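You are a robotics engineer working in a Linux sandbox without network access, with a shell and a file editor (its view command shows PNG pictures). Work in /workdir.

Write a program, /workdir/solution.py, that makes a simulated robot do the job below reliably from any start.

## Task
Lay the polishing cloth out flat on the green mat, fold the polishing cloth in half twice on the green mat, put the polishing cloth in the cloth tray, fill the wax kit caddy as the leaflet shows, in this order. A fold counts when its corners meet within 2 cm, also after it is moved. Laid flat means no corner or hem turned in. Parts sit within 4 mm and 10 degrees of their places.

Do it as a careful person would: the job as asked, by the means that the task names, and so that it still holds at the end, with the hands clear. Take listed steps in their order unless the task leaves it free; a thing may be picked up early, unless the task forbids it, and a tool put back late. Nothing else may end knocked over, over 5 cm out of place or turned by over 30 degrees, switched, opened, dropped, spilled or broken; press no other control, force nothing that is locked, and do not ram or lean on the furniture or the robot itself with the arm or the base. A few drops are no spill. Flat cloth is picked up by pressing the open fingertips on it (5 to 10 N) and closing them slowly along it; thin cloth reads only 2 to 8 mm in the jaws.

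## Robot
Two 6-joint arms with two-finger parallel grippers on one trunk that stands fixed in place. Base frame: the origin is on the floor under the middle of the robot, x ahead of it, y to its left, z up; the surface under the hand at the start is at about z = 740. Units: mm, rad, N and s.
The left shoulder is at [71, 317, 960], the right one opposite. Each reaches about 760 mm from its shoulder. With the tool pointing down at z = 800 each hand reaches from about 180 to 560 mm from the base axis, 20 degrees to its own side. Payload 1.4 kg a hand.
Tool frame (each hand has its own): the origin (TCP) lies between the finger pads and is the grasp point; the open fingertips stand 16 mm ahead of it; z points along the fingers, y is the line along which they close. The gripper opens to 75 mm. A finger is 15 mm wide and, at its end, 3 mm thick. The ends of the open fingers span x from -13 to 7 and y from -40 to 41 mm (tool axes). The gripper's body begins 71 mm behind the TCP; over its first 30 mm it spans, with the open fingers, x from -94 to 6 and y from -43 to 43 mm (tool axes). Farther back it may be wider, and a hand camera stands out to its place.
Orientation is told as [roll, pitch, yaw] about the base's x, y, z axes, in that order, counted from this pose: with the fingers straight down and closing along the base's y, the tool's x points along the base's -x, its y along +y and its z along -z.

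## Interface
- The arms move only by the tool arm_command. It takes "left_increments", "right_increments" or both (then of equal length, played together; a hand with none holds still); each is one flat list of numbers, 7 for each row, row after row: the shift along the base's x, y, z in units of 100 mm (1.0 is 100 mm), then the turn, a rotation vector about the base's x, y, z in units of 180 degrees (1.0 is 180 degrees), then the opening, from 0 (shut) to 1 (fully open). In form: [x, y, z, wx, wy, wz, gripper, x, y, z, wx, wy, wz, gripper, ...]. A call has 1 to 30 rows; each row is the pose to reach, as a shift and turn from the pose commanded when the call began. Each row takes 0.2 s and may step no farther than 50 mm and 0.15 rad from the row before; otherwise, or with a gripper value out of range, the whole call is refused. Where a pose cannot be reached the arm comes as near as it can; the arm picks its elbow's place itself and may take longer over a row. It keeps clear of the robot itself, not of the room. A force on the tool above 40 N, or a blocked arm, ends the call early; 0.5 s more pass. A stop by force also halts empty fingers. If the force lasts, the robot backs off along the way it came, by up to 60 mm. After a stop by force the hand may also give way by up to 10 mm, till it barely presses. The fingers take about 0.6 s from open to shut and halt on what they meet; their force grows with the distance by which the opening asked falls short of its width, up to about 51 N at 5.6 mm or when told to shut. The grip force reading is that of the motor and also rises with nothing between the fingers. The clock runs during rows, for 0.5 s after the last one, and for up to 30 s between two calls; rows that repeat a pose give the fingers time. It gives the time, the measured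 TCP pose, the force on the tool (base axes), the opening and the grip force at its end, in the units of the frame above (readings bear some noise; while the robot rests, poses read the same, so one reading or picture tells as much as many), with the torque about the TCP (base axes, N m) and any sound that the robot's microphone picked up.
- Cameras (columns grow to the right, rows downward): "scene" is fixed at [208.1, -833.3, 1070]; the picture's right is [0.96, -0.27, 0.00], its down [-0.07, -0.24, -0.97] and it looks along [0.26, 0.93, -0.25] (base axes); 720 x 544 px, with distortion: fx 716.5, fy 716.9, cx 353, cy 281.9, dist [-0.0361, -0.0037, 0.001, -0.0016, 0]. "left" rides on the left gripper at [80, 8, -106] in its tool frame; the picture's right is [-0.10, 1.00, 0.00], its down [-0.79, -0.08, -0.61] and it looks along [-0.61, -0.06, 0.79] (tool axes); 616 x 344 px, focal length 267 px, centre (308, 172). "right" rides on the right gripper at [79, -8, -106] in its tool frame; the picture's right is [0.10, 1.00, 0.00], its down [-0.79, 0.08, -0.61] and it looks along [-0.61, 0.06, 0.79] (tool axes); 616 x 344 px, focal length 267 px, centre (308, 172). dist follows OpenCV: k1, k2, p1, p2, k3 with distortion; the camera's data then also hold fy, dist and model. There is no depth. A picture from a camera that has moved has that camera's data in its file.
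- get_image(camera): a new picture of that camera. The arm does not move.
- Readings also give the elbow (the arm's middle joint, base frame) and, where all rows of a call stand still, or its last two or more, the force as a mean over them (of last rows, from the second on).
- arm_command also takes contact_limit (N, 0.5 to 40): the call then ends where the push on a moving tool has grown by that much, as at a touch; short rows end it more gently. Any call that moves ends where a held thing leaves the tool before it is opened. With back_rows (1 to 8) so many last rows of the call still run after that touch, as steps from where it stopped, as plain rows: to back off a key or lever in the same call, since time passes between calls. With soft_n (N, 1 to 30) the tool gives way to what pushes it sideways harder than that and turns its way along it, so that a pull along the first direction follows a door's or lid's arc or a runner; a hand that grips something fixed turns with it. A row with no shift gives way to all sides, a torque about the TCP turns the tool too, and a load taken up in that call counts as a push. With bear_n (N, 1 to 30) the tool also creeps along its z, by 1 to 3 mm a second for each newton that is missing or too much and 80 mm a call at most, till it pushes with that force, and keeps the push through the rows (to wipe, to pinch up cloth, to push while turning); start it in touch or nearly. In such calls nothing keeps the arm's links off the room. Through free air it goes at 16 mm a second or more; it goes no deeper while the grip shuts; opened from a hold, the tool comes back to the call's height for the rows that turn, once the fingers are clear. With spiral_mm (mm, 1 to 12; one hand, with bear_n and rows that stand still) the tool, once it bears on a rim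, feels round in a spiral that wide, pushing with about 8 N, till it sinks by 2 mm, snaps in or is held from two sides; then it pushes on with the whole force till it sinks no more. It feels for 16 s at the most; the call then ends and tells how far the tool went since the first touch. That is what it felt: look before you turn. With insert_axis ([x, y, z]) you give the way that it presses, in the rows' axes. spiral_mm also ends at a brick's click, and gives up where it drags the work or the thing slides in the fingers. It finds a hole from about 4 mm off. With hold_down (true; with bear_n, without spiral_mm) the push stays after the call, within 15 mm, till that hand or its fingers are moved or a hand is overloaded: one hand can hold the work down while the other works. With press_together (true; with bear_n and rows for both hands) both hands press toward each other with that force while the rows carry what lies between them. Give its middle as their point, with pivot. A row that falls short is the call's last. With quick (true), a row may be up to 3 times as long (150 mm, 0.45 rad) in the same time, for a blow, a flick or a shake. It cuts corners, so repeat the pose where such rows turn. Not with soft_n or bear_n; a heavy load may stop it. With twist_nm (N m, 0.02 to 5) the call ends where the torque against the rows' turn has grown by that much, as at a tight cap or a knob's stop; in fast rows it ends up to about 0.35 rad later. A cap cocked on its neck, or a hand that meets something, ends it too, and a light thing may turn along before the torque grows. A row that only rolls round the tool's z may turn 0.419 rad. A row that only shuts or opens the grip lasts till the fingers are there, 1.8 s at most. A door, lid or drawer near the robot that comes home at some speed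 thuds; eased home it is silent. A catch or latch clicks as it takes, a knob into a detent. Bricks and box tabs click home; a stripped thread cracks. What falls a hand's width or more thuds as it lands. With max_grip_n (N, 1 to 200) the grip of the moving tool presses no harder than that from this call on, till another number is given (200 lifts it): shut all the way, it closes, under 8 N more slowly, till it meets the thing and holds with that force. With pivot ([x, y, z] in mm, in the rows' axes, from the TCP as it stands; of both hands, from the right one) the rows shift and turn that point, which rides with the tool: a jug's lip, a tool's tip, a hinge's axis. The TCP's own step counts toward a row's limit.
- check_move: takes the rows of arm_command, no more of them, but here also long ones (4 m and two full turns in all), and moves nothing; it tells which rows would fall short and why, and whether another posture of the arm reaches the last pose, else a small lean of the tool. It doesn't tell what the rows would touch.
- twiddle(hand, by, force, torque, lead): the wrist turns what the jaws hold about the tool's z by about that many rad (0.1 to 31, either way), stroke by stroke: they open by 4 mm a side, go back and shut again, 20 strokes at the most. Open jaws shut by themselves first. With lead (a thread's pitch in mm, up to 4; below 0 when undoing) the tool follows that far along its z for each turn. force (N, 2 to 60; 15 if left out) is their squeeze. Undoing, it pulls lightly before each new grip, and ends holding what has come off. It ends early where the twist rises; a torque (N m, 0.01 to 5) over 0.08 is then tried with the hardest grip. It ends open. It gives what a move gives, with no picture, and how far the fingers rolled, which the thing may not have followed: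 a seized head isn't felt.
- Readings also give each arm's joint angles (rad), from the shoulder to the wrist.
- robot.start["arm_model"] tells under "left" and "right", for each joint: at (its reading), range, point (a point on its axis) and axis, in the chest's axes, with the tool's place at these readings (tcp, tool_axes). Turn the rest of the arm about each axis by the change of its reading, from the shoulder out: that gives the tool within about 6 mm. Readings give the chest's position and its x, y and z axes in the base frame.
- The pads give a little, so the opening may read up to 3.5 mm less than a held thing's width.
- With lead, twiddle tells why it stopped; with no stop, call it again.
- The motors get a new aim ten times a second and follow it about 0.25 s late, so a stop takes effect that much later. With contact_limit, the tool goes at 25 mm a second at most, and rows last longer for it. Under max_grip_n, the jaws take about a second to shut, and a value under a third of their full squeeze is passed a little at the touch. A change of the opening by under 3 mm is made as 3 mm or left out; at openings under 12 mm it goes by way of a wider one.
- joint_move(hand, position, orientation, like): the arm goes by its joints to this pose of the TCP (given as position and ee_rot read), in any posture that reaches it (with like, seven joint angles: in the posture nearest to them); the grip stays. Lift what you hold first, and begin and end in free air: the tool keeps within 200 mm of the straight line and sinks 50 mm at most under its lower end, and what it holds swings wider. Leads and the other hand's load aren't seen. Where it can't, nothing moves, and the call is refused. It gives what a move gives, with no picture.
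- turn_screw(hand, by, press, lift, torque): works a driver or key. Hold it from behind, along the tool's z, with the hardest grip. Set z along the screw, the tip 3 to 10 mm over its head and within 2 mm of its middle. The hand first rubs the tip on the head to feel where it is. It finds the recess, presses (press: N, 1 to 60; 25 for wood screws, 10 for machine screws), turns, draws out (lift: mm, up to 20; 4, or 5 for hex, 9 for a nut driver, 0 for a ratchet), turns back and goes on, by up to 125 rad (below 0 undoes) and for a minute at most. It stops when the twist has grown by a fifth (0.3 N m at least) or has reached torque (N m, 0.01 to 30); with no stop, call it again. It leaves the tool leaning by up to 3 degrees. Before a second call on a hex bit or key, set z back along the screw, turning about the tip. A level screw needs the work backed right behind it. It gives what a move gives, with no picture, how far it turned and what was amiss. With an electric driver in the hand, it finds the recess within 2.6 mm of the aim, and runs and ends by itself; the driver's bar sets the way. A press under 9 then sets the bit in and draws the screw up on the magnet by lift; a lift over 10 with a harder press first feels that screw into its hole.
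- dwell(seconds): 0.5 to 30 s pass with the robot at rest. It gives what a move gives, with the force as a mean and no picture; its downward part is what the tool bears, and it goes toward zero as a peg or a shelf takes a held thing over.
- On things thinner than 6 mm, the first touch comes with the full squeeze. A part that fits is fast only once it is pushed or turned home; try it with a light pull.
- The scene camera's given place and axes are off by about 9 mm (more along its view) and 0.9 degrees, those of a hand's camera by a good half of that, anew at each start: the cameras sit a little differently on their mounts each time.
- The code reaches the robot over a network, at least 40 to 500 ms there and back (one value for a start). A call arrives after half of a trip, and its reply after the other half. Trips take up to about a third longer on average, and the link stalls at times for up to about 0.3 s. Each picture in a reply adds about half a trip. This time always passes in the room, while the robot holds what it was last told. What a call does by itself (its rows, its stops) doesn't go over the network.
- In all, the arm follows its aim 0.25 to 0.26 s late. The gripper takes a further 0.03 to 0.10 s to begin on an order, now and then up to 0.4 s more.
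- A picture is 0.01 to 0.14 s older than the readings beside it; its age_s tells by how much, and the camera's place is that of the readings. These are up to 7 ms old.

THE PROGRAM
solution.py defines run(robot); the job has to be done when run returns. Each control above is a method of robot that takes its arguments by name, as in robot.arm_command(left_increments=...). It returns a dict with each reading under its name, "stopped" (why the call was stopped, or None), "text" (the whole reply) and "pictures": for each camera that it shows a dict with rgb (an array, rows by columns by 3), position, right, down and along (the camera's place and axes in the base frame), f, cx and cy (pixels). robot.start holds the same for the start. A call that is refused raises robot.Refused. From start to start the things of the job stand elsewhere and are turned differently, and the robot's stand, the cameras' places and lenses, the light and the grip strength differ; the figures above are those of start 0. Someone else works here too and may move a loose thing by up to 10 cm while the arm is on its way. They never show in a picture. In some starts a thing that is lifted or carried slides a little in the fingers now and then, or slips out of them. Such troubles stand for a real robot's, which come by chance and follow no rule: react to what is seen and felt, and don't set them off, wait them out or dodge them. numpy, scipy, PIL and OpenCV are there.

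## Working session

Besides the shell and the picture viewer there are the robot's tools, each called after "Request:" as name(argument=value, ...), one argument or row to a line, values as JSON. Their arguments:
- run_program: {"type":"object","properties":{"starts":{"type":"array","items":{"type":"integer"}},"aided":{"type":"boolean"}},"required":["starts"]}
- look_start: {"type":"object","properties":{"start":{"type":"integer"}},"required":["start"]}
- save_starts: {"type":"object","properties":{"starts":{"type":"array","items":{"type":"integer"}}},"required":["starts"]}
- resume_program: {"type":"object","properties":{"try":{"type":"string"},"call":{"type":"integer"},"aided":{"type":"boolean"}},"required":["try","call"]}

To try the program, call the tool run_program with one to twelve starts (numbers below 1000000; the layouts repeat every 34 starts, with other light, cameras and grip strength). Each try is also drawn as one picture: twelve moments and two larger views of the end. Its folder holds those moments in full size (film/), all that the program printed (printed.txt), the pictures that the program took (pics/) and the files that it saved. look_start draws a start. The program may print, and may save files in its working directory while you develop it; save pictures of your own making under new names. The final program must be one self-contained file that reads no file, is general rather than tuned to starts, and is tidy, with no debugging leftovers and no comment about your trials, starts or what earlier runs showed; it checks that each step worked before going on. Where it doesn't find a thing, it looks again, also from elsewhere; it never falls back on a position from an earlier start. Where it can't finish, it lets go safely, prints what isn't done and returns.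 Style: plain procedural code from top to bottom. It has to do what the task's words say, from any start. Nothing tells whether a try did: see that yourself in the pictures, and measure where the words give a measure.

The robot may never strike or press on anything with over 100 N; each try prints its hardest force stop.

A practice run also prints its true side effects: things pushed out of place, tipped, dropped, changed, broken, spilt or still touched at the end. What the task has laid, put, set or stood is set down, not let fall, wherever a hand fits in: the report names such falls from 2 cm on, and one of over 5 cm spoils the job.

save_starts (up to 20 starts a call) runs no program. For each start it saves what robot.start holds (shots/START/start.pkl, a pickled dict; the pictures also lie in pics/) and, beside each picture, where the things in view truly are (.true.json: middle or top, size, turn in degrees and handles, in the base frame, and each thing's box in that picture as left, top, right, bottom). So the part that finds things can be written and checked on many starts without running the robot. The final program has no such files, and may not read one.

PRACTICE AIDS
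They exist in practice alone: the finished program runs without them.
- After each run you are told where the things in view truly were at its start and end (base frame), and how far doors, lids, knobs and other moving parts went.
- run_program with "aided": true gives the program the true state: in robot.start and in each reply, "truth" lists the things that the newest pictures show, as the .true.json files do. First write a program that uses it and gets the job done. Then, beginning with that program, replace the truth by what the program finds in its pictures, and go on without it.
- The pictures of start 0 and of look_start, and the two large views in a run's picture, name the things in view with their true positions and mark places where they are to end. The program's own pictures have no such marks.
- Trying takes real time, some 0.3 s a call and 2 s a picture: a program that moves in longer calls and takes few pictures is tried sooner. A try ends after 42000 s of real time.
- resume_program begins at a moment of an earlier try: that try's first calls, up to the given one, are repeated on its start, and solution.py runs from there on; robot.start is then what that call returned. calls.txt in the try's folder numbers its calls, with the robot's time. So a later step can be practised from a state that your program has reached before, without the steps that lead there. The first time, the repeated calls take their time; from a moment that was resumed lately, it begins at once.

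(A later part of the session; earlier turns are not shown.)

View /workdir/view/m.png

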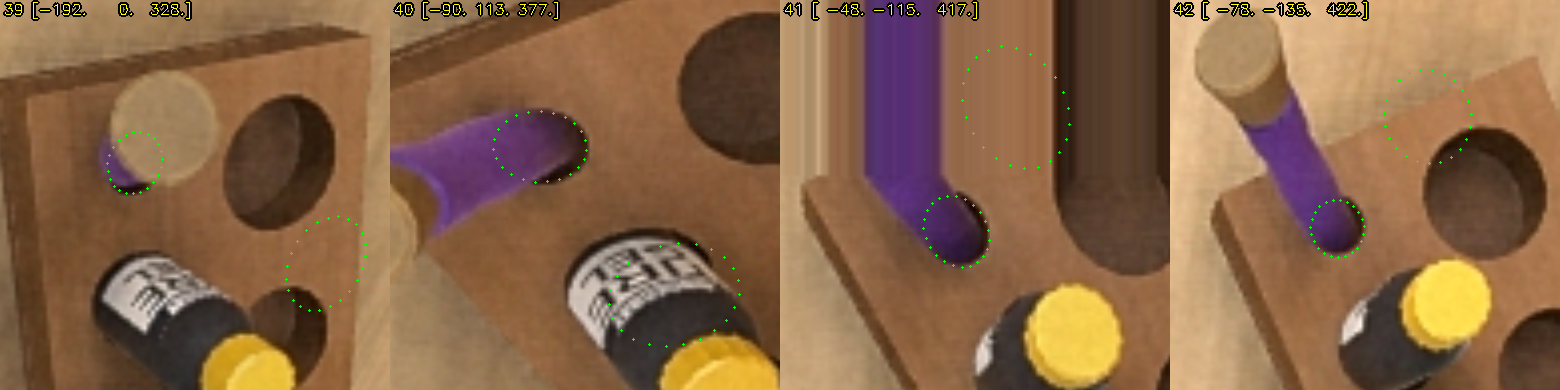

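```bash
cd /workdir; ls; wc -l src/*.py dev/*.py | tail -80; free -m; nproc
```

```text
__pycache__
dev
pics
runs
shots
solution.py
src
start0
view
    43 dev/e20.py
    18 dev/e21.py
    12 dev/e3.py
    80 dev/e4.py
    14 dev/e5.py
    45 dev/e6.py
    33 dev/e7.py
    56 dev/e8.py
    43 dev/e9.py
    43 dev/fake.py
    16 dev/fric.py
    14 dev/g1.py
    23 dev/g2.py
    19 dev/kin.py
    11 dev/kp.py
    52 dev/lib0.py
    85 dev/lib1.py
    43 dev/load.py
    19 dev/mkresume.py
    11 dev/mont.py
   205 dev/old_p5_run008.py
    25 dev/prof.py
    10 dev/summary.py
    10 dev/summary2.py
    10 dev/t1.py
    42 dev/t10.py
    22 dev/t11.py
     7 dev/t12.py
    18 dev/t13.py
    12 dev/t14.py
    12 dev/t15.py
    23 dev/t16.py
    22 dev/t17.py
    10 dev/t18.py
     9 dev/t19.py
    13 dev/t2.py
     9 dev/t20.py
    12 dev/t21.py
    21 dev/t22.py
     5 dev/t23.py
    51 dev/t24.py
    17 dev/t25.py
    14 dev/t26.py
    26 dev/t27.py
    21 dev/t28.py
    28 dev/t29.py
    16 dev/t3.py
    21 dev/t30.py
    18 dev/t31.py
    19 dev/t32.py
    19 dev/t33.py
    20 dev/t4.py
    17 dev/t5.py
    41 dev/t6.py
    42 dev/t7.py
    70 dev/t8.py
    26 dev/t9.py
    12 dev/tips.py
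    14 dev/v1.py
    11 dev/v10.py
     4 dev/v11.py
    13 dev/v12.py
    11 dev/v13.py
    14 dev/v14.py
    13 dev/v15.py
    15 dev/v16.py
    18 dev/v17.py
    12 dev/v18.py
    10 dev/v19.py
     7 dev/v2.py
    30 dev/v20.py
    14 dev/v21.py
    15 dev/v3.py
    18 dev/v4.py
    13 dev/v5.py
    12 dev/v6.py
    10 dev/v7.py
    13 dev/v8.py
    19 dev/v9.py
  5512 total
               total        used        free      shared  buff/cache   available
Mem:            3984         338        2706          13        1180        3646
Swap:              0           0           0
2
```

```bash
cd /workdir; cat src/p1_model.py
```

```text
"""Spread, fold and stow the polishing cloth, then fill the wax kit caddy.

Lengths are in mm and angles in rad, in the base frame. Poses are true poses: the errors of
the arms and of the hand cameras are estimated from the mat, the caddy and the fingertips.
"""
import itertools
import pickle, time  #DEV

import cv2
import numpy as np
from scipy.ndimage import gaussian_filter1d, maximum_filter1d, minimum_filter1d
from scipy.optimize import least_squares
from scipy.spatial import cKDTree
from scipy.spatial.transform import Rotation

DEG = np.pi / 180
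UP = np.array([0.0, 0.0, 1.0])
HANDS = ("left", "right")
OTHER = {"left": "right", "right": "left"}

# The robot.
SHOULDER = {"left": np.array([60.0, 300.0, 960.0]), "right": np.array([60.0, -300.0, 960.0])}
UPPER_ARM, FOREARM, FOREARM_BEND = 264.0, np.hypot(245, 60), np.arctan2(60, 245)
WRIST_TO_TCP = np.array([44.0, 0.0, 166.3])
TOOL_DOWN = np.diag([-1.0, 1.0, -1.0])
JOINT_LOW = np.array([-2.5, -1.536, 0.035, -1.536, -1.536, -2.059])
JOINT_HIGH = np.array([2.5, 2.059, 3.054, 1.536, 1.536, 2.059])
LINK_MASS = np.array([0.15, 1.47, 0.98, 0.47, 0.4, 0.7])
STIFFNESS = np.array([80.0, 80, 80, 10, 10, 10])
FRICTION_LAG = np.array([0.22, 0.42, 0.55, 0.40, 0.45, 0.40]) * DEG
GEAR_PLAY = np.array([0.15, 0.04, 0.02, 0.02, 0.07, 0.05]) * DEG
EXTRA_TILTS = np.arange(-60, 96, 2.5) * DEG
FULL_OPENING = 75.0
TIP_AHEAD = 16.0
# A finger from its tip on: z in the tool frame, x of its curved back, its thickness.
FINGER_PROFILE = np.array([[16, -6.5, 3], [5, -15, 4.6], [-5, -22.3, 6.5], [-12, -26, 8.2], [-26, -36, 14],
                           [-40, -49, 20], [-52, -66, 23], [-63, -94, 24]])

# Errors of one arm: joint offsets, sag per N m, play under gravity, shift and lean of its
# foot, shift and turn of its camera. Both arms, the mat and the caddy share one estimate.
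OFFSET, SAG, PLAY = slice(0, 6), slice(6, 12), slice(12, 18)
SHIFT, LEAN, CAMERA_SHIFT, CAMERA_TURN = slice(18, 21), slice(21, 24), slice(24, 27), slice(27, 30)
ERROR_MEAN = np.r_[np.zeros(6), np.array([0, .03, .1, .2, 0, 0, 0, 0, 0, .1, .1, .35]) * DEG, np.zeros(12)]
ERROR_SPREAD = np.r_[np.array([.7, 1, 1.5, 2, 2, 2.5, 0, .1, .15, .4, .3, 0, 0, .05, .08, .2, .15, .3]) * DEG,
                     7, 3, 3, .3 * DEG, .6 * DEG, 0, 3.5, 3.5, 3.5, np.full(3, .45 * DEG)]
SLOTS = {"left": slice(0, 30), "right": slice(30, 60), "mat": slice(60, 63), "caddy": slice(63, 66)}

# The things of the job.
TABLE_Z, MAT_Z = 740.0, 743.0
MAT_HALF = np.array([180.0, 210.0])
SHORT, LONG, DIAGONAL = 300.0, 360.0, 469.0
PINCH_PUSH, BRUSH_PUSH, RIDGE_OPENING, WIDE_RIDGE = 8.0, 6.0, 48.0, 56.0
TIP_INSET, FLAP, EDGE = 30.0, 14.0, 11.0

state = {}


class GiveUp(Exception):
    """The job cannot be carried on."""


def log(*words):  #DEV
    with np.printoptions(precision=1, suppress=True, linewidth=200), open("log.txt", "a") as f:  #DEV
        print("%6.1f %5d" % (state["reading"]["time_s"], time.time() - state["t0"]), *words, file=f)  #DEV


# ---------------------------------------------------------------- geometry

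def turn(axis, angle):
    """Rotation matrices about the x (0), y (1) or z (2) axis."""
    angle = np.asarray(angle, float)
    matrix = np.zeros(angle.shape + (3, 3))
    i, j = (axis + 1) % 3, (axis + 2) % 3
    matrix[..., axis, axis] = 1
    matrix[..., i, i] = matrix[..., j, j] = np.cos(angle)
    matrix[..., j, i] = np.sin(angle)
    matrix[..., i, j] = -np.sin(angle)
    return matrix


def spun(vector):
    return Rotation.from_rotvec(vector).as_matrix()


def turn_between(first, second):
    return Rotation.from_matrix(second @ first.T).as_rotvec()


def apply(matrix, vector):
    return np.einsum("...ij,...j->...i", matrix, vector)


def length(vector):
    return np.linalg.norm(vector, axis=-1)


def unit(vector):
    vector = np.asarray(vector, float)
    return vector / (length(vector)[..., None] + 1e-9)


def bearing(vector):
    return np.arctan2(vector[..., 1], vector[..., 0])


def heading(angle):
    return np.stack([np.cos(angle), np.sin(angle)], -1)


def wrapped(angle):
    return (angle + np.pi) % (2 * np.pi) - np.pi


def across(vector):
    return np.stack([-vector[..., 1], vector[..., 0]], -1)


def at_height(xy, z):
    xy = np.asarray(xy, float)[..., :2]
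    return np.concatenate([xy, np.broadcast_to(np.asarray(z, float)[..., None], xy.shape[:-1] + (1,))], -1)


def combinations(*choices):
    """One flat array for each argument, together holding every combination."""
    return [grid.ravel() for grid in np.meshgrid(*choices, indexing="ij")]


def tool_turn(yaw, tilt=0.0, side=0.0, spin=0.0):
    """Tool axes: fingers down and facing yaw, then tilted forward, to the side, and spun."""
    return turn(2, yaw) @ turn(1, -np.asarray(tilt)) @ turn(0, side) @ turn(2, spin) @ TOOL_DOWN


# ---------------------------------------------------------------- arm model

def chain(hand, q):
    """Joint places, joint axes, TCP and tool axes of a flawless arm."""
    frame = turn(2, q[..., 0])
    place = SHOULDER[hand] + np.zeros(q.shape[:-1] + (3,))
    places, axes = [place], [frame[..., 2]]
    steps = (((20, 0, 0), 1, 0), ((0, 0, UPPER_ARM), 1, np.pi / 2), ((245, 0, 60), 1, np.pi / 2),
             ((0, 0, -74), 0, 0), ((0, 0, 0), 2, 0))
    for joint, (link, axis, zero) in enumerate(steps, 1):
        place = place + frame @ np.array(link, float)
        frame = frame @ turn(axis, q[..., joint] - zero)
        places.append(place)
        axes.append(frame[..., axis])
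    frame = frame @ TOOL_DOWN
    return np.stack(places, -2), np.stack(axes, -2), place + frame @ WRIST_TO_TCP, frame


def solve_chain(hand, position, axes):
    """Joint angles of a flawless arm; not a number where the pose is too far."""
    wrist = position - axes @ WRIST_TO_TCP - SHOULDER[hand]
    swing = bearing(wrist)
    rest = turn(2, -swing) @ axes @ TOOL_DOWN
    pitch = np.arctan2(rest[..., 0, 2], rest[..., 2, 2])
    out = length(wrist[..., :2]) - 20 + 74 * np.sin(pitch)
    up = wrist[..., 2] + 74 * np.cos(pitch)
    span = np.hypot(out, up)
    with np.errstate(invalid="ignore"):
        shoulder = np.arctan2(out, up) - np.arccos((UPPER_ARM ** 2 + span ** 2 - FOREARM ** 2) / (2 * UPPER_ARM * span))
        elbow = np.arccos((span ** 2 - UPPER_ARM ** 2 - FOREARM ** 2) / (2 * UPPER_ARM * FOREARM)) + FOREARM_BEND
    return np.stack([swing, shoulder, elbow, pitch - shoulder - elbow + np.pi,
                     -np.arcsin(np.clip(rest[..., 1, 2], -1, 1)), np.arctan2(rest[..., 1, 0], rest[..., 1, 1])], -1)


def gravity_torque(hand, q):
    places, axes, _, tool = chain(hand, q)
    centres = (places + np.concatenate([places[..., 1:, :], places[..., 5:, :]], -2)) / 2
    centres[..., 5, :] += tool @ np.array([5.0, 0.0, 70.0])
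    weight = 9.81e-3 * LINK_MASS[:, None]
    moment = np.flip(np.cumsum(np.flip(weight * centres, -2), -2), -2) - np.cumsum(weight[::-1], 0)[::-1] * places
    return np.sum(np.cross(UP, moment) * axes, -1)


def yielding(hand, q, force, point=(0.0, 0.0, TIP_AHEAD)):
    """How far the motors' aims lie beyond q when a point that rides with the tool pushes with this force."""
    places, axes, position, tool = chain(hand, q)
    return 1e-3 * apply(np.cross(axes, (position + tool @ point)[..., None, :] - places), force) / STIFFNESS


def errors_of(name):
    return state["estimate"][SLOTS[name]]


def joint_error(hand, q):
    errors, torque = errors_of(hand), gravity_torque(hand, q)
    return errors[OFFSET] + errors[SAG] * torque + errors[PLAY] * np.tanh(torque / 0.05)


def true_pose(hand, q, sense=0.0):
    """Where the tool is when the motors read q; sense is the way that each joint last went."""
    errors = errors_of(hand)
    _, _, position, axes = chain(hand, q + joint_error(hand, q) - GEAR_PLAY * sense)
    lean = spun(errors[LEAN])
    return SHOULDER[hand] + errors[SHIFT] + (position - SHOULDER[hand]) @ lean.T, lean @ axes


def motor_angles(hand, position, axes):
    errors = errors_of(hand)
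    lean = spun(errors[LEAN])
    q = solve_chain(hand, SHOULDER[hand] + (position - SHOULDER[hand] - errors[SHIFT]) @ lean, lean.T @ axes)
    return q - joint_error(hand, q - errors[OFFSET])


def slack(q):
    """How far the joints are from their ends and the arm from being stretched; below 0 is out of reach."""
    ends = np.minimum(q - JOINT_LOW, JOINT_HIGH - q).min(-1) - 0.035
    return np.nan_to_num(np.minimum(ends, (q[..., 2] - FOREARM_BEND - 0.3) / 2), nan=-1.0)


def camera_pose(hand, position, axes):
    errors, (place, turned) = errors_of(hand), state["mount"][hand]
    return position + axes @ (place + errors[CAMERA_SHIFT]), axes @ spun(errors[CAMERA_TURN]) @ turned


def read_angles(hand):
    angles, sign = state["reading"][hand + "_joint angles"], 1 if hand == "left" else -1
    return np.array([-sign * angles[0], angles[1], angles[3], angles[4], sign * (angles[5] - np.pi / 2), sign * angles[6]])


def read_sense(hand):
    return np.tanh((state["aim"][hand] - read_angles(hand)) / 0.004)


def tool_pose(hand):
    return true_pose(hand, read_angles(hand), read_sense(hand))


def jaw_width(hand):
    return state["reading"][hand + "_grip_width"]


def wake(robot):
    """Take over the start readings; nothing is known yet of the room."""
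    state.clear()
    state.update(robot=robot, reading=robot.start, aim={}, goal={}, sense={}, push={}, grip={}, mount={}, lens={},
                 holding={}, parts={}, fixtures={}, seated=[], wood={hand: np.array([0.19, 0.35, 5.0]) for hand in HANDS})
    state["t0"], state["pictures"] = time.time(), []  #DEV
    state["estimate"] = np.r_[ERROR_MEAN, ERROR_MEAN, np.zeros(6)]
    state["doubt"] = np.diag(np.r_[ERROR_SPREAD, ERROR_SPREAD, np.zeros(6)] ** 2)
    for hand in HANDS:
        q, picture = read_angles(hand), robot.start["pictures"][hand]
        _, _, position, axes = chain(hand, q)
        state["aim"][hand], state["goal"][hand], state["sense"][hand], state["push"][hand] = q, q, np.zeros(6), np.zeros(3)
        state["grip"][hand] = jaw_width(hand)
        state["mount"][hand] = (axes.T @ (picture["position"] - position), axes.T @ given_axes(picture))
        state["lens"][hand] = (picture["f"], np.array([picture["cx"], picture["cy"]]), picture["rgb"].shape[1::-1])


def given_axes(picture):
    return Rotation.from_matrix(np.array([picture["right"], picture["down"], picture["along"]]).T).as_matrix()
```

```bash
cd /workdir; cat src/p2_motion.py
```

```text
# ---------------------------------------------------------------- clearance

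def hand_points(opening):
    """Points on the fingers, the gripper's body and the camera's stick, in the tool frame."""
    points = []
    for z, back, thick in FINGER_PROFILE:
        for x, side in itertools.product(np.linspace(6, back, 2 + int(6 - back) // 22), (-1, 1)):
            points += [(x, side * opening / 2, z), (x, side * (opening / 2 + thick * (1 - (6 - x) / 170)), z)]
    points += itertools.product((-94, -69, -44, -19, 6), (-47, -24, 0, 24, 47), (-71, -98))
    points += [(x, 0, -112) for x in (20, 40, 60)]
    points += itertools.product((70, 100), (-19, 0, 19), (-96, -126))
    return np.array(points, float)


def arm_balls(hand, q):
    """Centres and radii of balls that cover the wrist and the two long links."""
    places, _, position, axes = chain(hand, q + errors_of(hand)[OFFSET])
    shoulder, elbow, knuckle, wrist = (places[..., k, :] for k in (1, 2, 3, 4))
    centres = [wrist + axes[..., 2] * 40, wrist, (wrist + knuckle) / 2, knuckle]
    centres += [elbow + (knuckle - elbow) * k / 4 for k in range(4)] + [(shoulder + elbow) / 2]
    return np.stack(centres, -2) + errors_of(hand)[SHIFT], np.array([36, 52, 52, 42, 45, 40, 40, 40, 45.0])


def box_distance(points, box):
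    centre, axes, half = box
    beyond = np.abs((points - centre) @ axes) - half
    return length(np.maximum(beyond, 0)) + np.minimum(beyond.max(-1), 0)


def post_distance(out, up):
    """Distance from a cylinder for points that lie so far beyond its side and beyond its end."""
    return np.hypot(np.maximum(out, 0), np.maximum(up, 0)) + np.minimum(np.maximum(out, up), 0)


def part_distance(points, name, foot, axis):
    height = (points - foot) @ axis
    out = length(points - foot - height[..., None] * axis)
    return np.min([post_distance(out - radius, np.maximum(height - high, -height)) for radius, _, high, _ in KIT[name]["bands"]], 0)


def room_distance(points, ignore=()):
    """Distance from points to the nearest thing that stands on the table or belongs to the robot's trunk."""
    nearest = box_distance(points, (np.array([-20.0, 0, 875]), np.eye(3), np.array([150.0, 400, 45])))
    nearest = np.minimum(nearest, box_distance(points, (np.array([0.0, 0, 840]), np.eye(3), np.array([170.0, 170, 80]))))
    nearest = np.minimum(nearest, length(points[..., :2] - (-40, 0)) - 60)
    for name, box in state["fixtures"].items():
        if name not in ignore:
            nearest = np.minimum(nearest, box_distance(points, box))
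    for name, part in state["parts"].items():
        if name not in ignore:
            nearest = np.minimum(nearest, part_distance(points, name, part["foot"], part["axis"]))
    return nearest


def clearance(hand, q, opening, ignore=(), other=None):
    """Least gap between an arm at q and the room or the other arm; the fingertips may touch the table."""
    position, axes = true_pose(hand, q)
    model = hand_points(opening)
    points = position[..., None, :] + model @ np.swapaxes(axes, -1, -2)
    centres, radii = arm_balls(hand, q)
    gap = np.minimum(room_distance(points, ignore).min(-1), (room_distance(centres[..., :8, :], ignore) - radii[:8]).min(-1))
    gap = np.minimum(gap, points[..., model[:, 2] < -30, 2].min(-1) - TABLE_Z)
    if "arm" not in ignore:
        other = state["goal"][OTHER[hand]] if other is None else other
        gap = np.minimum(gap, arms_gap(hand, q, other))
    return np.nan_to_num(gap, nan=-99.0)


def padded_balls(hand, q):
    """Centres and radii of balls that cover an arm and its hand, with the margin that the robot keeps by itself."""
    pairs = np.array([[0, 12, -2, 22], [-15, 18, -30, 30], [-48, 20, -56, 34], [-10, 20, -58, 32], [-72, 22, -85, 38], [-22, 22, -85, 38]], float)
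    hand_balls = np.vstack([pairs, pairs * (1, -1, 1, 1), [[45, 0, -112, 23], [86, 0, -112, 36]]])
    centres, radii = arm_balls(hand, q)
    position, axes = true_pose(hand, q)
    return (np.concatenate([centres, position[..., None, :] + hand_balls[:, :3] @ np.swapaxes(axes, -1, -2)], -2),
            np.r_[radii + (15, 19, 19, 22, 33, 22, 22, 22, 25), hand_balls[:, 3]])


def arms_gap(hand, q, other):
    """Least gap between this arm at q and the other one at its angles."""
    (mine, my_radii), (theirs, their_radii) = padded_balls(hand, q), padded_balls(OTHER[hand], other)
    squares = np.sum(mine ** 2, -1)[..., :, None] + np.sum(theirs ** 2, -1)[..., None, :] - 2 * mine @ np.swapaxes(theirs, -1, -2)
    return (np.sqrt(np.abs(squares)) - my_radii[:, None] - their_radii).min((-1, -2))


# ---------------------------------------------------------------- motion

def goal_pose(hand):
    return true_pose(hand, state["goal"][hand])


def straight(first, second, count):
    """Poses on the line from one pose to another, without the first."""
    share = np.arange(1, count + 1)[:, None] / count
    return first[0] + share * (second[0] - first[0]), spun(share * turn_between(first[1], second[1])) @ first[1]


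def line_rows(hand, start, position, axes, step):
    """Rows on a straight line, as far as the arm reaches."""
    first = true_pose(hand, start)
    count = max(length(position - first[0]) / step, length(turn_between(first[1], axes)) / min(0.12, step / 120))
    rows = motor_angles(hand, *straight(first, (position, axes), int(np.ceil(count + 1e-6))))
    reached = np.cumprod(~np.isnan(rows).any(1)) > 0
    return rows[reached] if reached.any() else start[None]


def joint_rows(hand, start, end, step):
    shares = np.linspace(0, 1, 41)
    effort = np.r_[0, np.cumsum(row_effort(hand, start + shares[:, None] * (end - start), step, 0.12) + 1e-9)]
    shares = np.interp(np.linspace(0, effort[-1], int(np.ceil(effort[-1])) + 1)[1:], effort, shares)
    return start + shares[:, None] * (end - start)


def play(paths, grips=None, rest=0, push=0.0, drags=None, **options):
    """Run rows of motor angles, for one hand or both. Tells whether all were carried out.

    The fingertips press down with push, and sideways with their hand's drag times as much.
    """
    grips, drags = grips or {}, drags or {}
    count = rest + max([len(rows) for rows in paths.values()] + [np.size(grip) for grip in grips.values()])
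    tracks, pieces = {}, np.ones(count, int)
    for hand in set(paths) | set(grips):
        rows, grip = np.reshape(paths.get(hand, state["goal"][hand]), (-1, 6)), np.atleast_1d(grips.get(hand, state["grip"][hand]))
        if np.isnan(rows).any():
            raise GiveUp("a pose is out of reach")
        aims = motor_aims(hand, prolonged(rows, count), np.outer(prolonged(np.atleast_1d(push), count), np.r_[drags.get(hand, (0, 0)), -1]))
        tracks[hand] = aims, prolonged(grip, count)
        fine = row_effort(hand, between(aims, np.arange(4 * count + 1) / 4), 46.0, 0.138).reshape(count, 4)
        pieces = np.maximum(pieces, np.ceil(4 * fine.max(1)).astype(int))
    marks = np.concatenate([row + np.arange(1, number + 1) / number for row, number in enumerate(pieces)])
    for begin in range(0, len(marks), 30):
        increments = {}
        for hand, (aims, grip) in tracks.items():
            chunk = marks[begin:begin + 30]
            increments[hand + "_increments"] = to_increments(hand, between(aims, chunk), grip[np.ceil(chunk - 1e-9).astype(int) - 1])
        try:
            reading = state["reading"] = state["robot"].arm_command(**increments, **options)
        except state["robot"].Refused:
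            reading = dict(state["reading"], stopped="refused")
        state.setdefault("calls", []).append(({hand: state["aim"][hand].copy() for hand in HANDS}, {k: v for k, v in reading.items() if k not in ("pictures", "text")}, options))  #DEV
        for hand in tracks:  #DEV
            log(" ", hand, len(increments[hand + "_increments"]) // 7, "rows to", goal_pose(hand)[0], "off", tool_pose(hand)[0] - goal_pose(hand)[0], "F", reading[hand + "_force"], "w", jaw_width(hand), reading["stopped"] or "", [(k, v) for k, v in reading.items() if not k.startswith(("left_", "right_", "chest", "time", "text", "pictures", "stopped", "truth", "left joints", "right joints", "stops so far"))] or "")  #DEV
        if reading["stopped"] or any("out of reach" in key for key in reading):
            log("  TEXT", reading["stopped"], [line for line in reading["text"].splitlines() if not line.startswith(("left_", "right_", "chest", "time", "left joints", "right joints"))])  #DEV
            state["stopped"] = str(reading["stopped"])
            for hand in HANDS:
                if "now the measured one" in state["stopped"]:
                    take_over(hand, read_angles(hand))
                elif hand in tracks:
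                    command_afresh(hand)
            return False
    return True


def take_over(hand, q):
    state["goal"][hand] = state["aim"][hand] = q
    state["sense"][hand], state["push"][hand] = np.zeros(6), np.zeros(3)


def command_afresh(hand):
    """After a call that ended early, command the pose at which the arm stands, or one a little higher."""
    reading, q = state["reading"], read_angles(hand)
    _, _, position, axes = chain(hand, q)
    for rise in (0.0, 10.0, 25.0):
        try:
            state["reading"] = state["robot"].joint_move(hand=hand, position=(position + rise * UP).tolist(),
                                                         orientation=reading[hand + "_ee_rot"], like=reading[hand + "_joint angles"])
        except state["robot"].Refused as e:
            log("  TEXT afresh", e)  #DEV
            continue
        q = solve_chain(hand, position + rise * UP, axes)
        break
    take_over(hand, read_angles(hand) if np.isnan(q).any() else q)


def between(rows, marks):
    return np.stack([np.interp(marks, np.arange(len(rows)), column) for column in rows.T], -1)


def prolonged(rows, count):
    return rows[np.minimum(np.arange(count), len(rows) - 1)]


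def row_effort(hand, rows, step, swing):
    """The steps from row to row, as shares of the longest allowed shift or turn."""
    _, _, positions, axes = chain(hand, rows)
    turns = Rotation.from_matrix(axes[1:] @ np.swapaxes(axes[:-1], 1, 2)).magnitude()
    return np.maximum(length(np.diff(positions, axis=0)) / step, turns / swing)


def motor_aims(hand, rows, pushes):
    """The aims for the motors, from the present one on: each joint is led by as much as friction and the push hold it back."""
    aims = [state["aim"][hand]]
    for q, push in zip(rows, pushes):
        changed = np.any(q != state["goal"][hand]) or np.any(push != state["push"][hand])
        state["sense"][hand] = np.clip(state["sense"][hand] + (q - state["goal"][hand]) / 0.003, -1, 1)
        state["goal"][hand], state["push"][hand] = q, push
        aims.append(q + FRICTION_LAG * state["sense"][hand] + yielding(hand, q, push) if changed else aims[-1])
    return np.array(aims)


def to_increments(hand, aims, grips):
    _, _, origin, origin_axes = chain(hand, state["aim"][hand])
    _, _, positions, axes = chain(hand, aims)
    state["aim"][hand], state["grip"][hand] = aims[-1], grips[-1]
    rows = np.c_[(positions - origin) / 100, turn_between(origin_axes, axes) / np.pi, np.clip(np.divide(grips, FULL_OPENING), 0, 1)]
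    return rows.ravel().tolist()


def slide(hand, position, axes=None, step=25.0, grip=None, **options):
    """Move the tool on a straight line."""
    axes = goal_pose(hand)[1] if axes is None else axes
    rows = line_rows(hand, state["goal"][hand], np.asarray(position, float), axes, step)
    return play({hand: rows}, None if grip is None else {hand: grip}, **options)


def settle(hands, within=1.5, tries=2):
    """Push the joints that friction has left short of their goal."""
    for _ in range(tries):
        increments = {}
        for hand in hands:
            if length(tool_pose(hand)[0] - goal_pose(hand)[0]) > within:
                q, aim = read_angles(hand), state["aim"][hand]
                missing = state["goal"][hand] + GEAR_PLAY * read_sense(hand) - q
                way = np.sign(missing)
                pushed = q + missing + way * np.maximum(FRICTION_LAG * 0.8, way * (aim - q))
                pushed = np.where(np.abs(missing) > 0.1 * DEG, pushed, aim)
                pushed = state["goal"][hand] + np.clip(pushed - state["goal"][hand], -2 * DEG, 2 * DEG)
                increments[hand + "_increments"] = to_increments(hand, pushed[None], [state["grip"][hand]])
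        if not increments:
            return
        state["reading"] = state["robot"].arm_command(**increments)
        log("  settle", [tool_pose(hand)[0] - goal_pose(hand)[0] for hand in hands])  #DEV


def raised(hand, q, rise, retreat):
    """The posture that holds the tool higher and nearer, tilted outward as far as the wrist needs; or None."""
    position, axes = true_pose(hand, q)
    outward = np.array([np.cos(q[0]), np.sin(q[0]), 0.0])
    tilt, back = combinations(np.arange(0, 70, 6) * DEG, np.array([0.0, 25, 50, -25]))
    options = motor_angles(hand, position + rise * UP - (back[:, None] + retreat) * outward, spun(tilt[:, None] * np.cross(outward, UP)) @ axes)
    cost = np.where(slack(options) > 0.01, tilt + np.abs(back) / 60, np.inf)
    return options[np.argmin(cost)] if np.isfinite(cost.min()) else None


def route(hand, end, opening, ignore=(), step=42.0, load=None):
    """Rows to a posture that keep clear of the room: direct if possible, else over the top."""
    start = state["goal"][hand]

    def gaps(rows):
        gap = clearance(hand, rows, opening, ignore)
        position, axes = true_pose(hand, rows)
        gap = np.minimum(gap, position[:, 2] - MAT_Z)
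        if load is not None:
            points = position[:, None] + load @ np.swapaxes(axes, 1, 2)
            gap = np.minimum(gap, np.minimum(room_distance(points, ignore), points[..., 2] - TABLE_Z).min(-1))
        return gap

    first, last = gaps(np.array([start, end]))
    best, best_score = None, -np.inf
    for away, toward in sorted(itertools.product(((0, 0), (50, 0), (110, 0), (30, 65), (180, 0)), repeat=2), key=np.sum):
        stops = [start, raised(hand, start, *away) if any(away) else start, raised(hand, end, *toward) if any(toward) else end, end]
        if any(stop is None for stop in stops):
            continue
        legs = [(a, b) for a, b in zip(stops, stops[1:]) if a is not b]
        fine = np.vstack([joint_rows(hand, a, b, 14.0) for a, b in legs])
        way = np.cumsum(length(np.diff(true_pose(hand, np.vstack([start, fine]))[0], axis=0)))
        wanted = np.minimum(25, np.minimum(first - 2 + 0.2 * way, last - 2 + 0.2 * (way[-1] - way)))
        gap = gaps(fine)
        score = (gap - wanted).min()
        if score > best_score and gap.min() > min(first, last, 6) - 5:
            best, best_score = legs, score
        if score >= 0:
            break
    if best_score < -15:
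        return None
    return np.vstack([joint_rows(hand, a, b, step) for a, b in best])


def leaning(hand, position, axes):
    """Tilt, side tilt and spin of the tool, counted from the way that the arm reaches; the spin within the wrist's range."""
    rest = turn(2, -bearing(position - SHOULDER[hand])) @ axes @ TOOL_DOWN
    return np.stack([-np.arctan2(rest[..., 0, 2], rest[..., 2, 2]), -np.arcsin(rest[..., 1, 2]),
                     np.clip(np.arctan2(rest[..., 1, 0], rest[..., 1, 1]), -1.85, 1.85)], -1)


def tilted_postures(hand, positions, leanings, ignore=()):
    """For each position the postures with that leaning and any further tilt, and what each of them costs."""
    tilt, side, spin = leanings.T[..., None]
    options = motor_angles(hand, positions[:, None], tool_turn(bearing(positions - SHOULDER[hand])[:, None], tilt + EXTRA_TILTS, side, spin))
    usable = (slack(options) > 0) & (np.abs(tilt + EXTRA_TILTS) < 40 * DEG + (positions[:, 2:] - MAT_Z - 20) / 200)
    gap = np.zeros(usable.shape)
    gap[usable] = clearance(hand, options[usable], 10.0, ("arm", *ignore))
    return options, np.where(gap > 0, EXTRA_TILTS ** 2 + (np.maximum(20 - gap, 0) / 10) ** 2, np.inf)


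def carry_rows(hand, positions, axes, ignore=()):
    """Rows that take the TCP through the positions and end with these axes, tilted outward as far as the arm needs.

    A position that cannot be held is drawn toward the middle of the arm's range.
    """
    leanings = np.linspace(leaning(hand, *goal_pose(hand)), leaning(hand, positions[-1], axes), len(positions) + 1)[1:]
    options, cost = tilted_postures(hand, positions, leanings, ignore)
    for _ in range(20):
        beyond = ~np.isfinite(cost.min(1))
        if not beyond.any():
            break
        log("BEYOND", hand, positions[beyond].round().tolist())  #DEV
        easy = SHOULDER[hand] + at_height(380 * unit((positions - SHOULDER[hand])[:, :2]), -60)
        positions = positions + 8 * beyond[:, None] * unit(easy - positions)
        options[beyond], cost[beyond] = tilted_postures(hand, positions[beyond], leanings[beyond], ignore)
    else:
        raise GiveUp("the %s hand cannot carry the cloth that way" % hand)
    cost[-1] *= 20
    jump = 16 * (EXTRA_TILTS[:, None] - EXTRA_TILTS) ** 2
    total, came_from = 16 * EXTRA_TILTS ** 2 + cost[0], []
    for row_cost in cost[1:]:
        came_from.append(np.argmin(total + jump, 1))
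        total = np.min(total + jump, 1) + row_cost
    chosen = [int(np.argmin(total))]
    for links in came_from[::-1]:
        chosen.append(links[chosen[-1]])
    return options[np.arange(len(positions)), chosen[::-1]]


def parted(paths, ignore):
    """Both arms' rows with the tools leant so that the arms keep a gap; the TCPs go the same way."""
    poses = {hand: true_pose(hand, rows) for hand, rows in paths.items()}
    blend = np.maximum(1 - np.abs(np.linspace(0, 5, len(paths["left"]) + 1)[1:, None] - np.arange(1, 6)), 0)
    best, random = np.zeros((2, 5, 3)), np.random.default_rng(0)
    for spread in np.geomspace(0.25, 0.04, 30):
        trials = best + spread * random.normal(size=(24, 2, 5, 3)) * (random.random((24, 2, 5, 1)) < 0.35)
        trials[0] = best
        rows, cost = {}, 0.0
        for hand, lean in zip(HANDS, np.moveaxis(blend @ trials, 1, 0)):
            rows[hand] = motor_angles(hand, poses[hand][0], spun(lean.reshape(-1, 3)).reshape(lean.shape + (3,)) @ poses[hand][1])
            cost = cost + length(lean) ** 2 + 1000 * np.maximum(-slack(rows[hand]), 0)
            cost = cost + (np.maximum(12 - clearance(hand, rows[hand], 10.0, ("arm", *ignore)), 0) / 7) ** 2
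        cost = cost + (np.maximum(18 - arms_gap("left", rows["left"], rows["right"]), 0) / 7) ** 2
        chosen = np.argmin(np.nan_to_num(cost.sum(1), nan=np.inf))
        best = trials[chosen]
    return {hand: rows[hand][chosen] for hand in HANDS}


def carry(ways, step, axes=None, ignore=()):
    """Take one hand or both along their points, in step with each other, and on again if a slip ends the call."""
    ways = {hand: np.vstack([goal_pose(hand)[0], way]) for hand, way in ways.items()}
    legs = np.max([length(np.diff(way, axis=0)) for way in ways.values()], 0)
    along = np.r_[0, np.cumsum(legs + 1e-6)]
    marks = np.linspace(0, along[-1], int(np.ceil(along[-1] / step)) + 1)[1:]
    courses = {hand: (np.stack([np.interp(marks, along, column) for column in way.T], -1), axes[hand] if axes else goal_pose(hand)[1])
               for hand, way in ways.items()}
    paths = {hand: carry_rows(hand, *course, ignore) for hand, course in courses.items()}
    if len(paths) == 2 and arms_gap("left", paths["left"], paths["right"]).min() < 12:
        paths = parted(paths, ignore)
    if len(paths) == 2:  #DEV
        log("GAP", int(arms_gap("left", paths["left"], paths["right"]).min()))  #DEV
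    for _ in range(3):
        if play(paths):
            return True
        if "left the tool" not in state["stopped"]:
            break
        reached = np.argmin(sum(length(rows - state["goal"][hand]) for hand, rows in paths.items()))
        paths = {hand: rows[reached:] for hand, rows in paths.items()}
    return False


def within_reach(points, axes, way, most=240):
    """The least shift along a way after which each hand can hold its point, with a little to spare; or None."""
    for shift in sorted(np.arange(-most, most + 1, 10.0), key=abs):
        for hand, point in points.items():
            positions = point + np.outer([shift - 6, shift + 6], at_height(way, 0))
            if not np.isfinite(tilted_postures(hand, positions, leaning(hand, positions, axes[hand]))[1].min(1)).all():
                break
        else:
            return shift
    return None


def travel(hand, end, grip=None, ignore=(), step=42.0, load=None):
    """Go to a posture through free air. Tells whether the arm got there."""
    opening = state["grip"][hand] if grip is None else grip
    for _ in range(2):
        rows = route(hand, end, max(opening, jaw_width(hand)), ignore, step, load)
        if rows is not None and play({hand: rows}, {hand: opening}):
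            return True
        if OTHER[hand] not in state["holding"]:
            park(OTHER[hand])
    return False


def park(hand):
    """Fold an arm away, high up on its own side."""
    sign = 1 if hand == "left" else -1
    q = np.array([sign * 0.75, -0.15, 1.65, 1.35, 0.0, 0.0])
    if np.abs(state["goal"][hand] - q).max() > 0.05:
        rows = route(hand, q, jaw_width(hand))
        if rows is not None:
            play({hand: rows})
```

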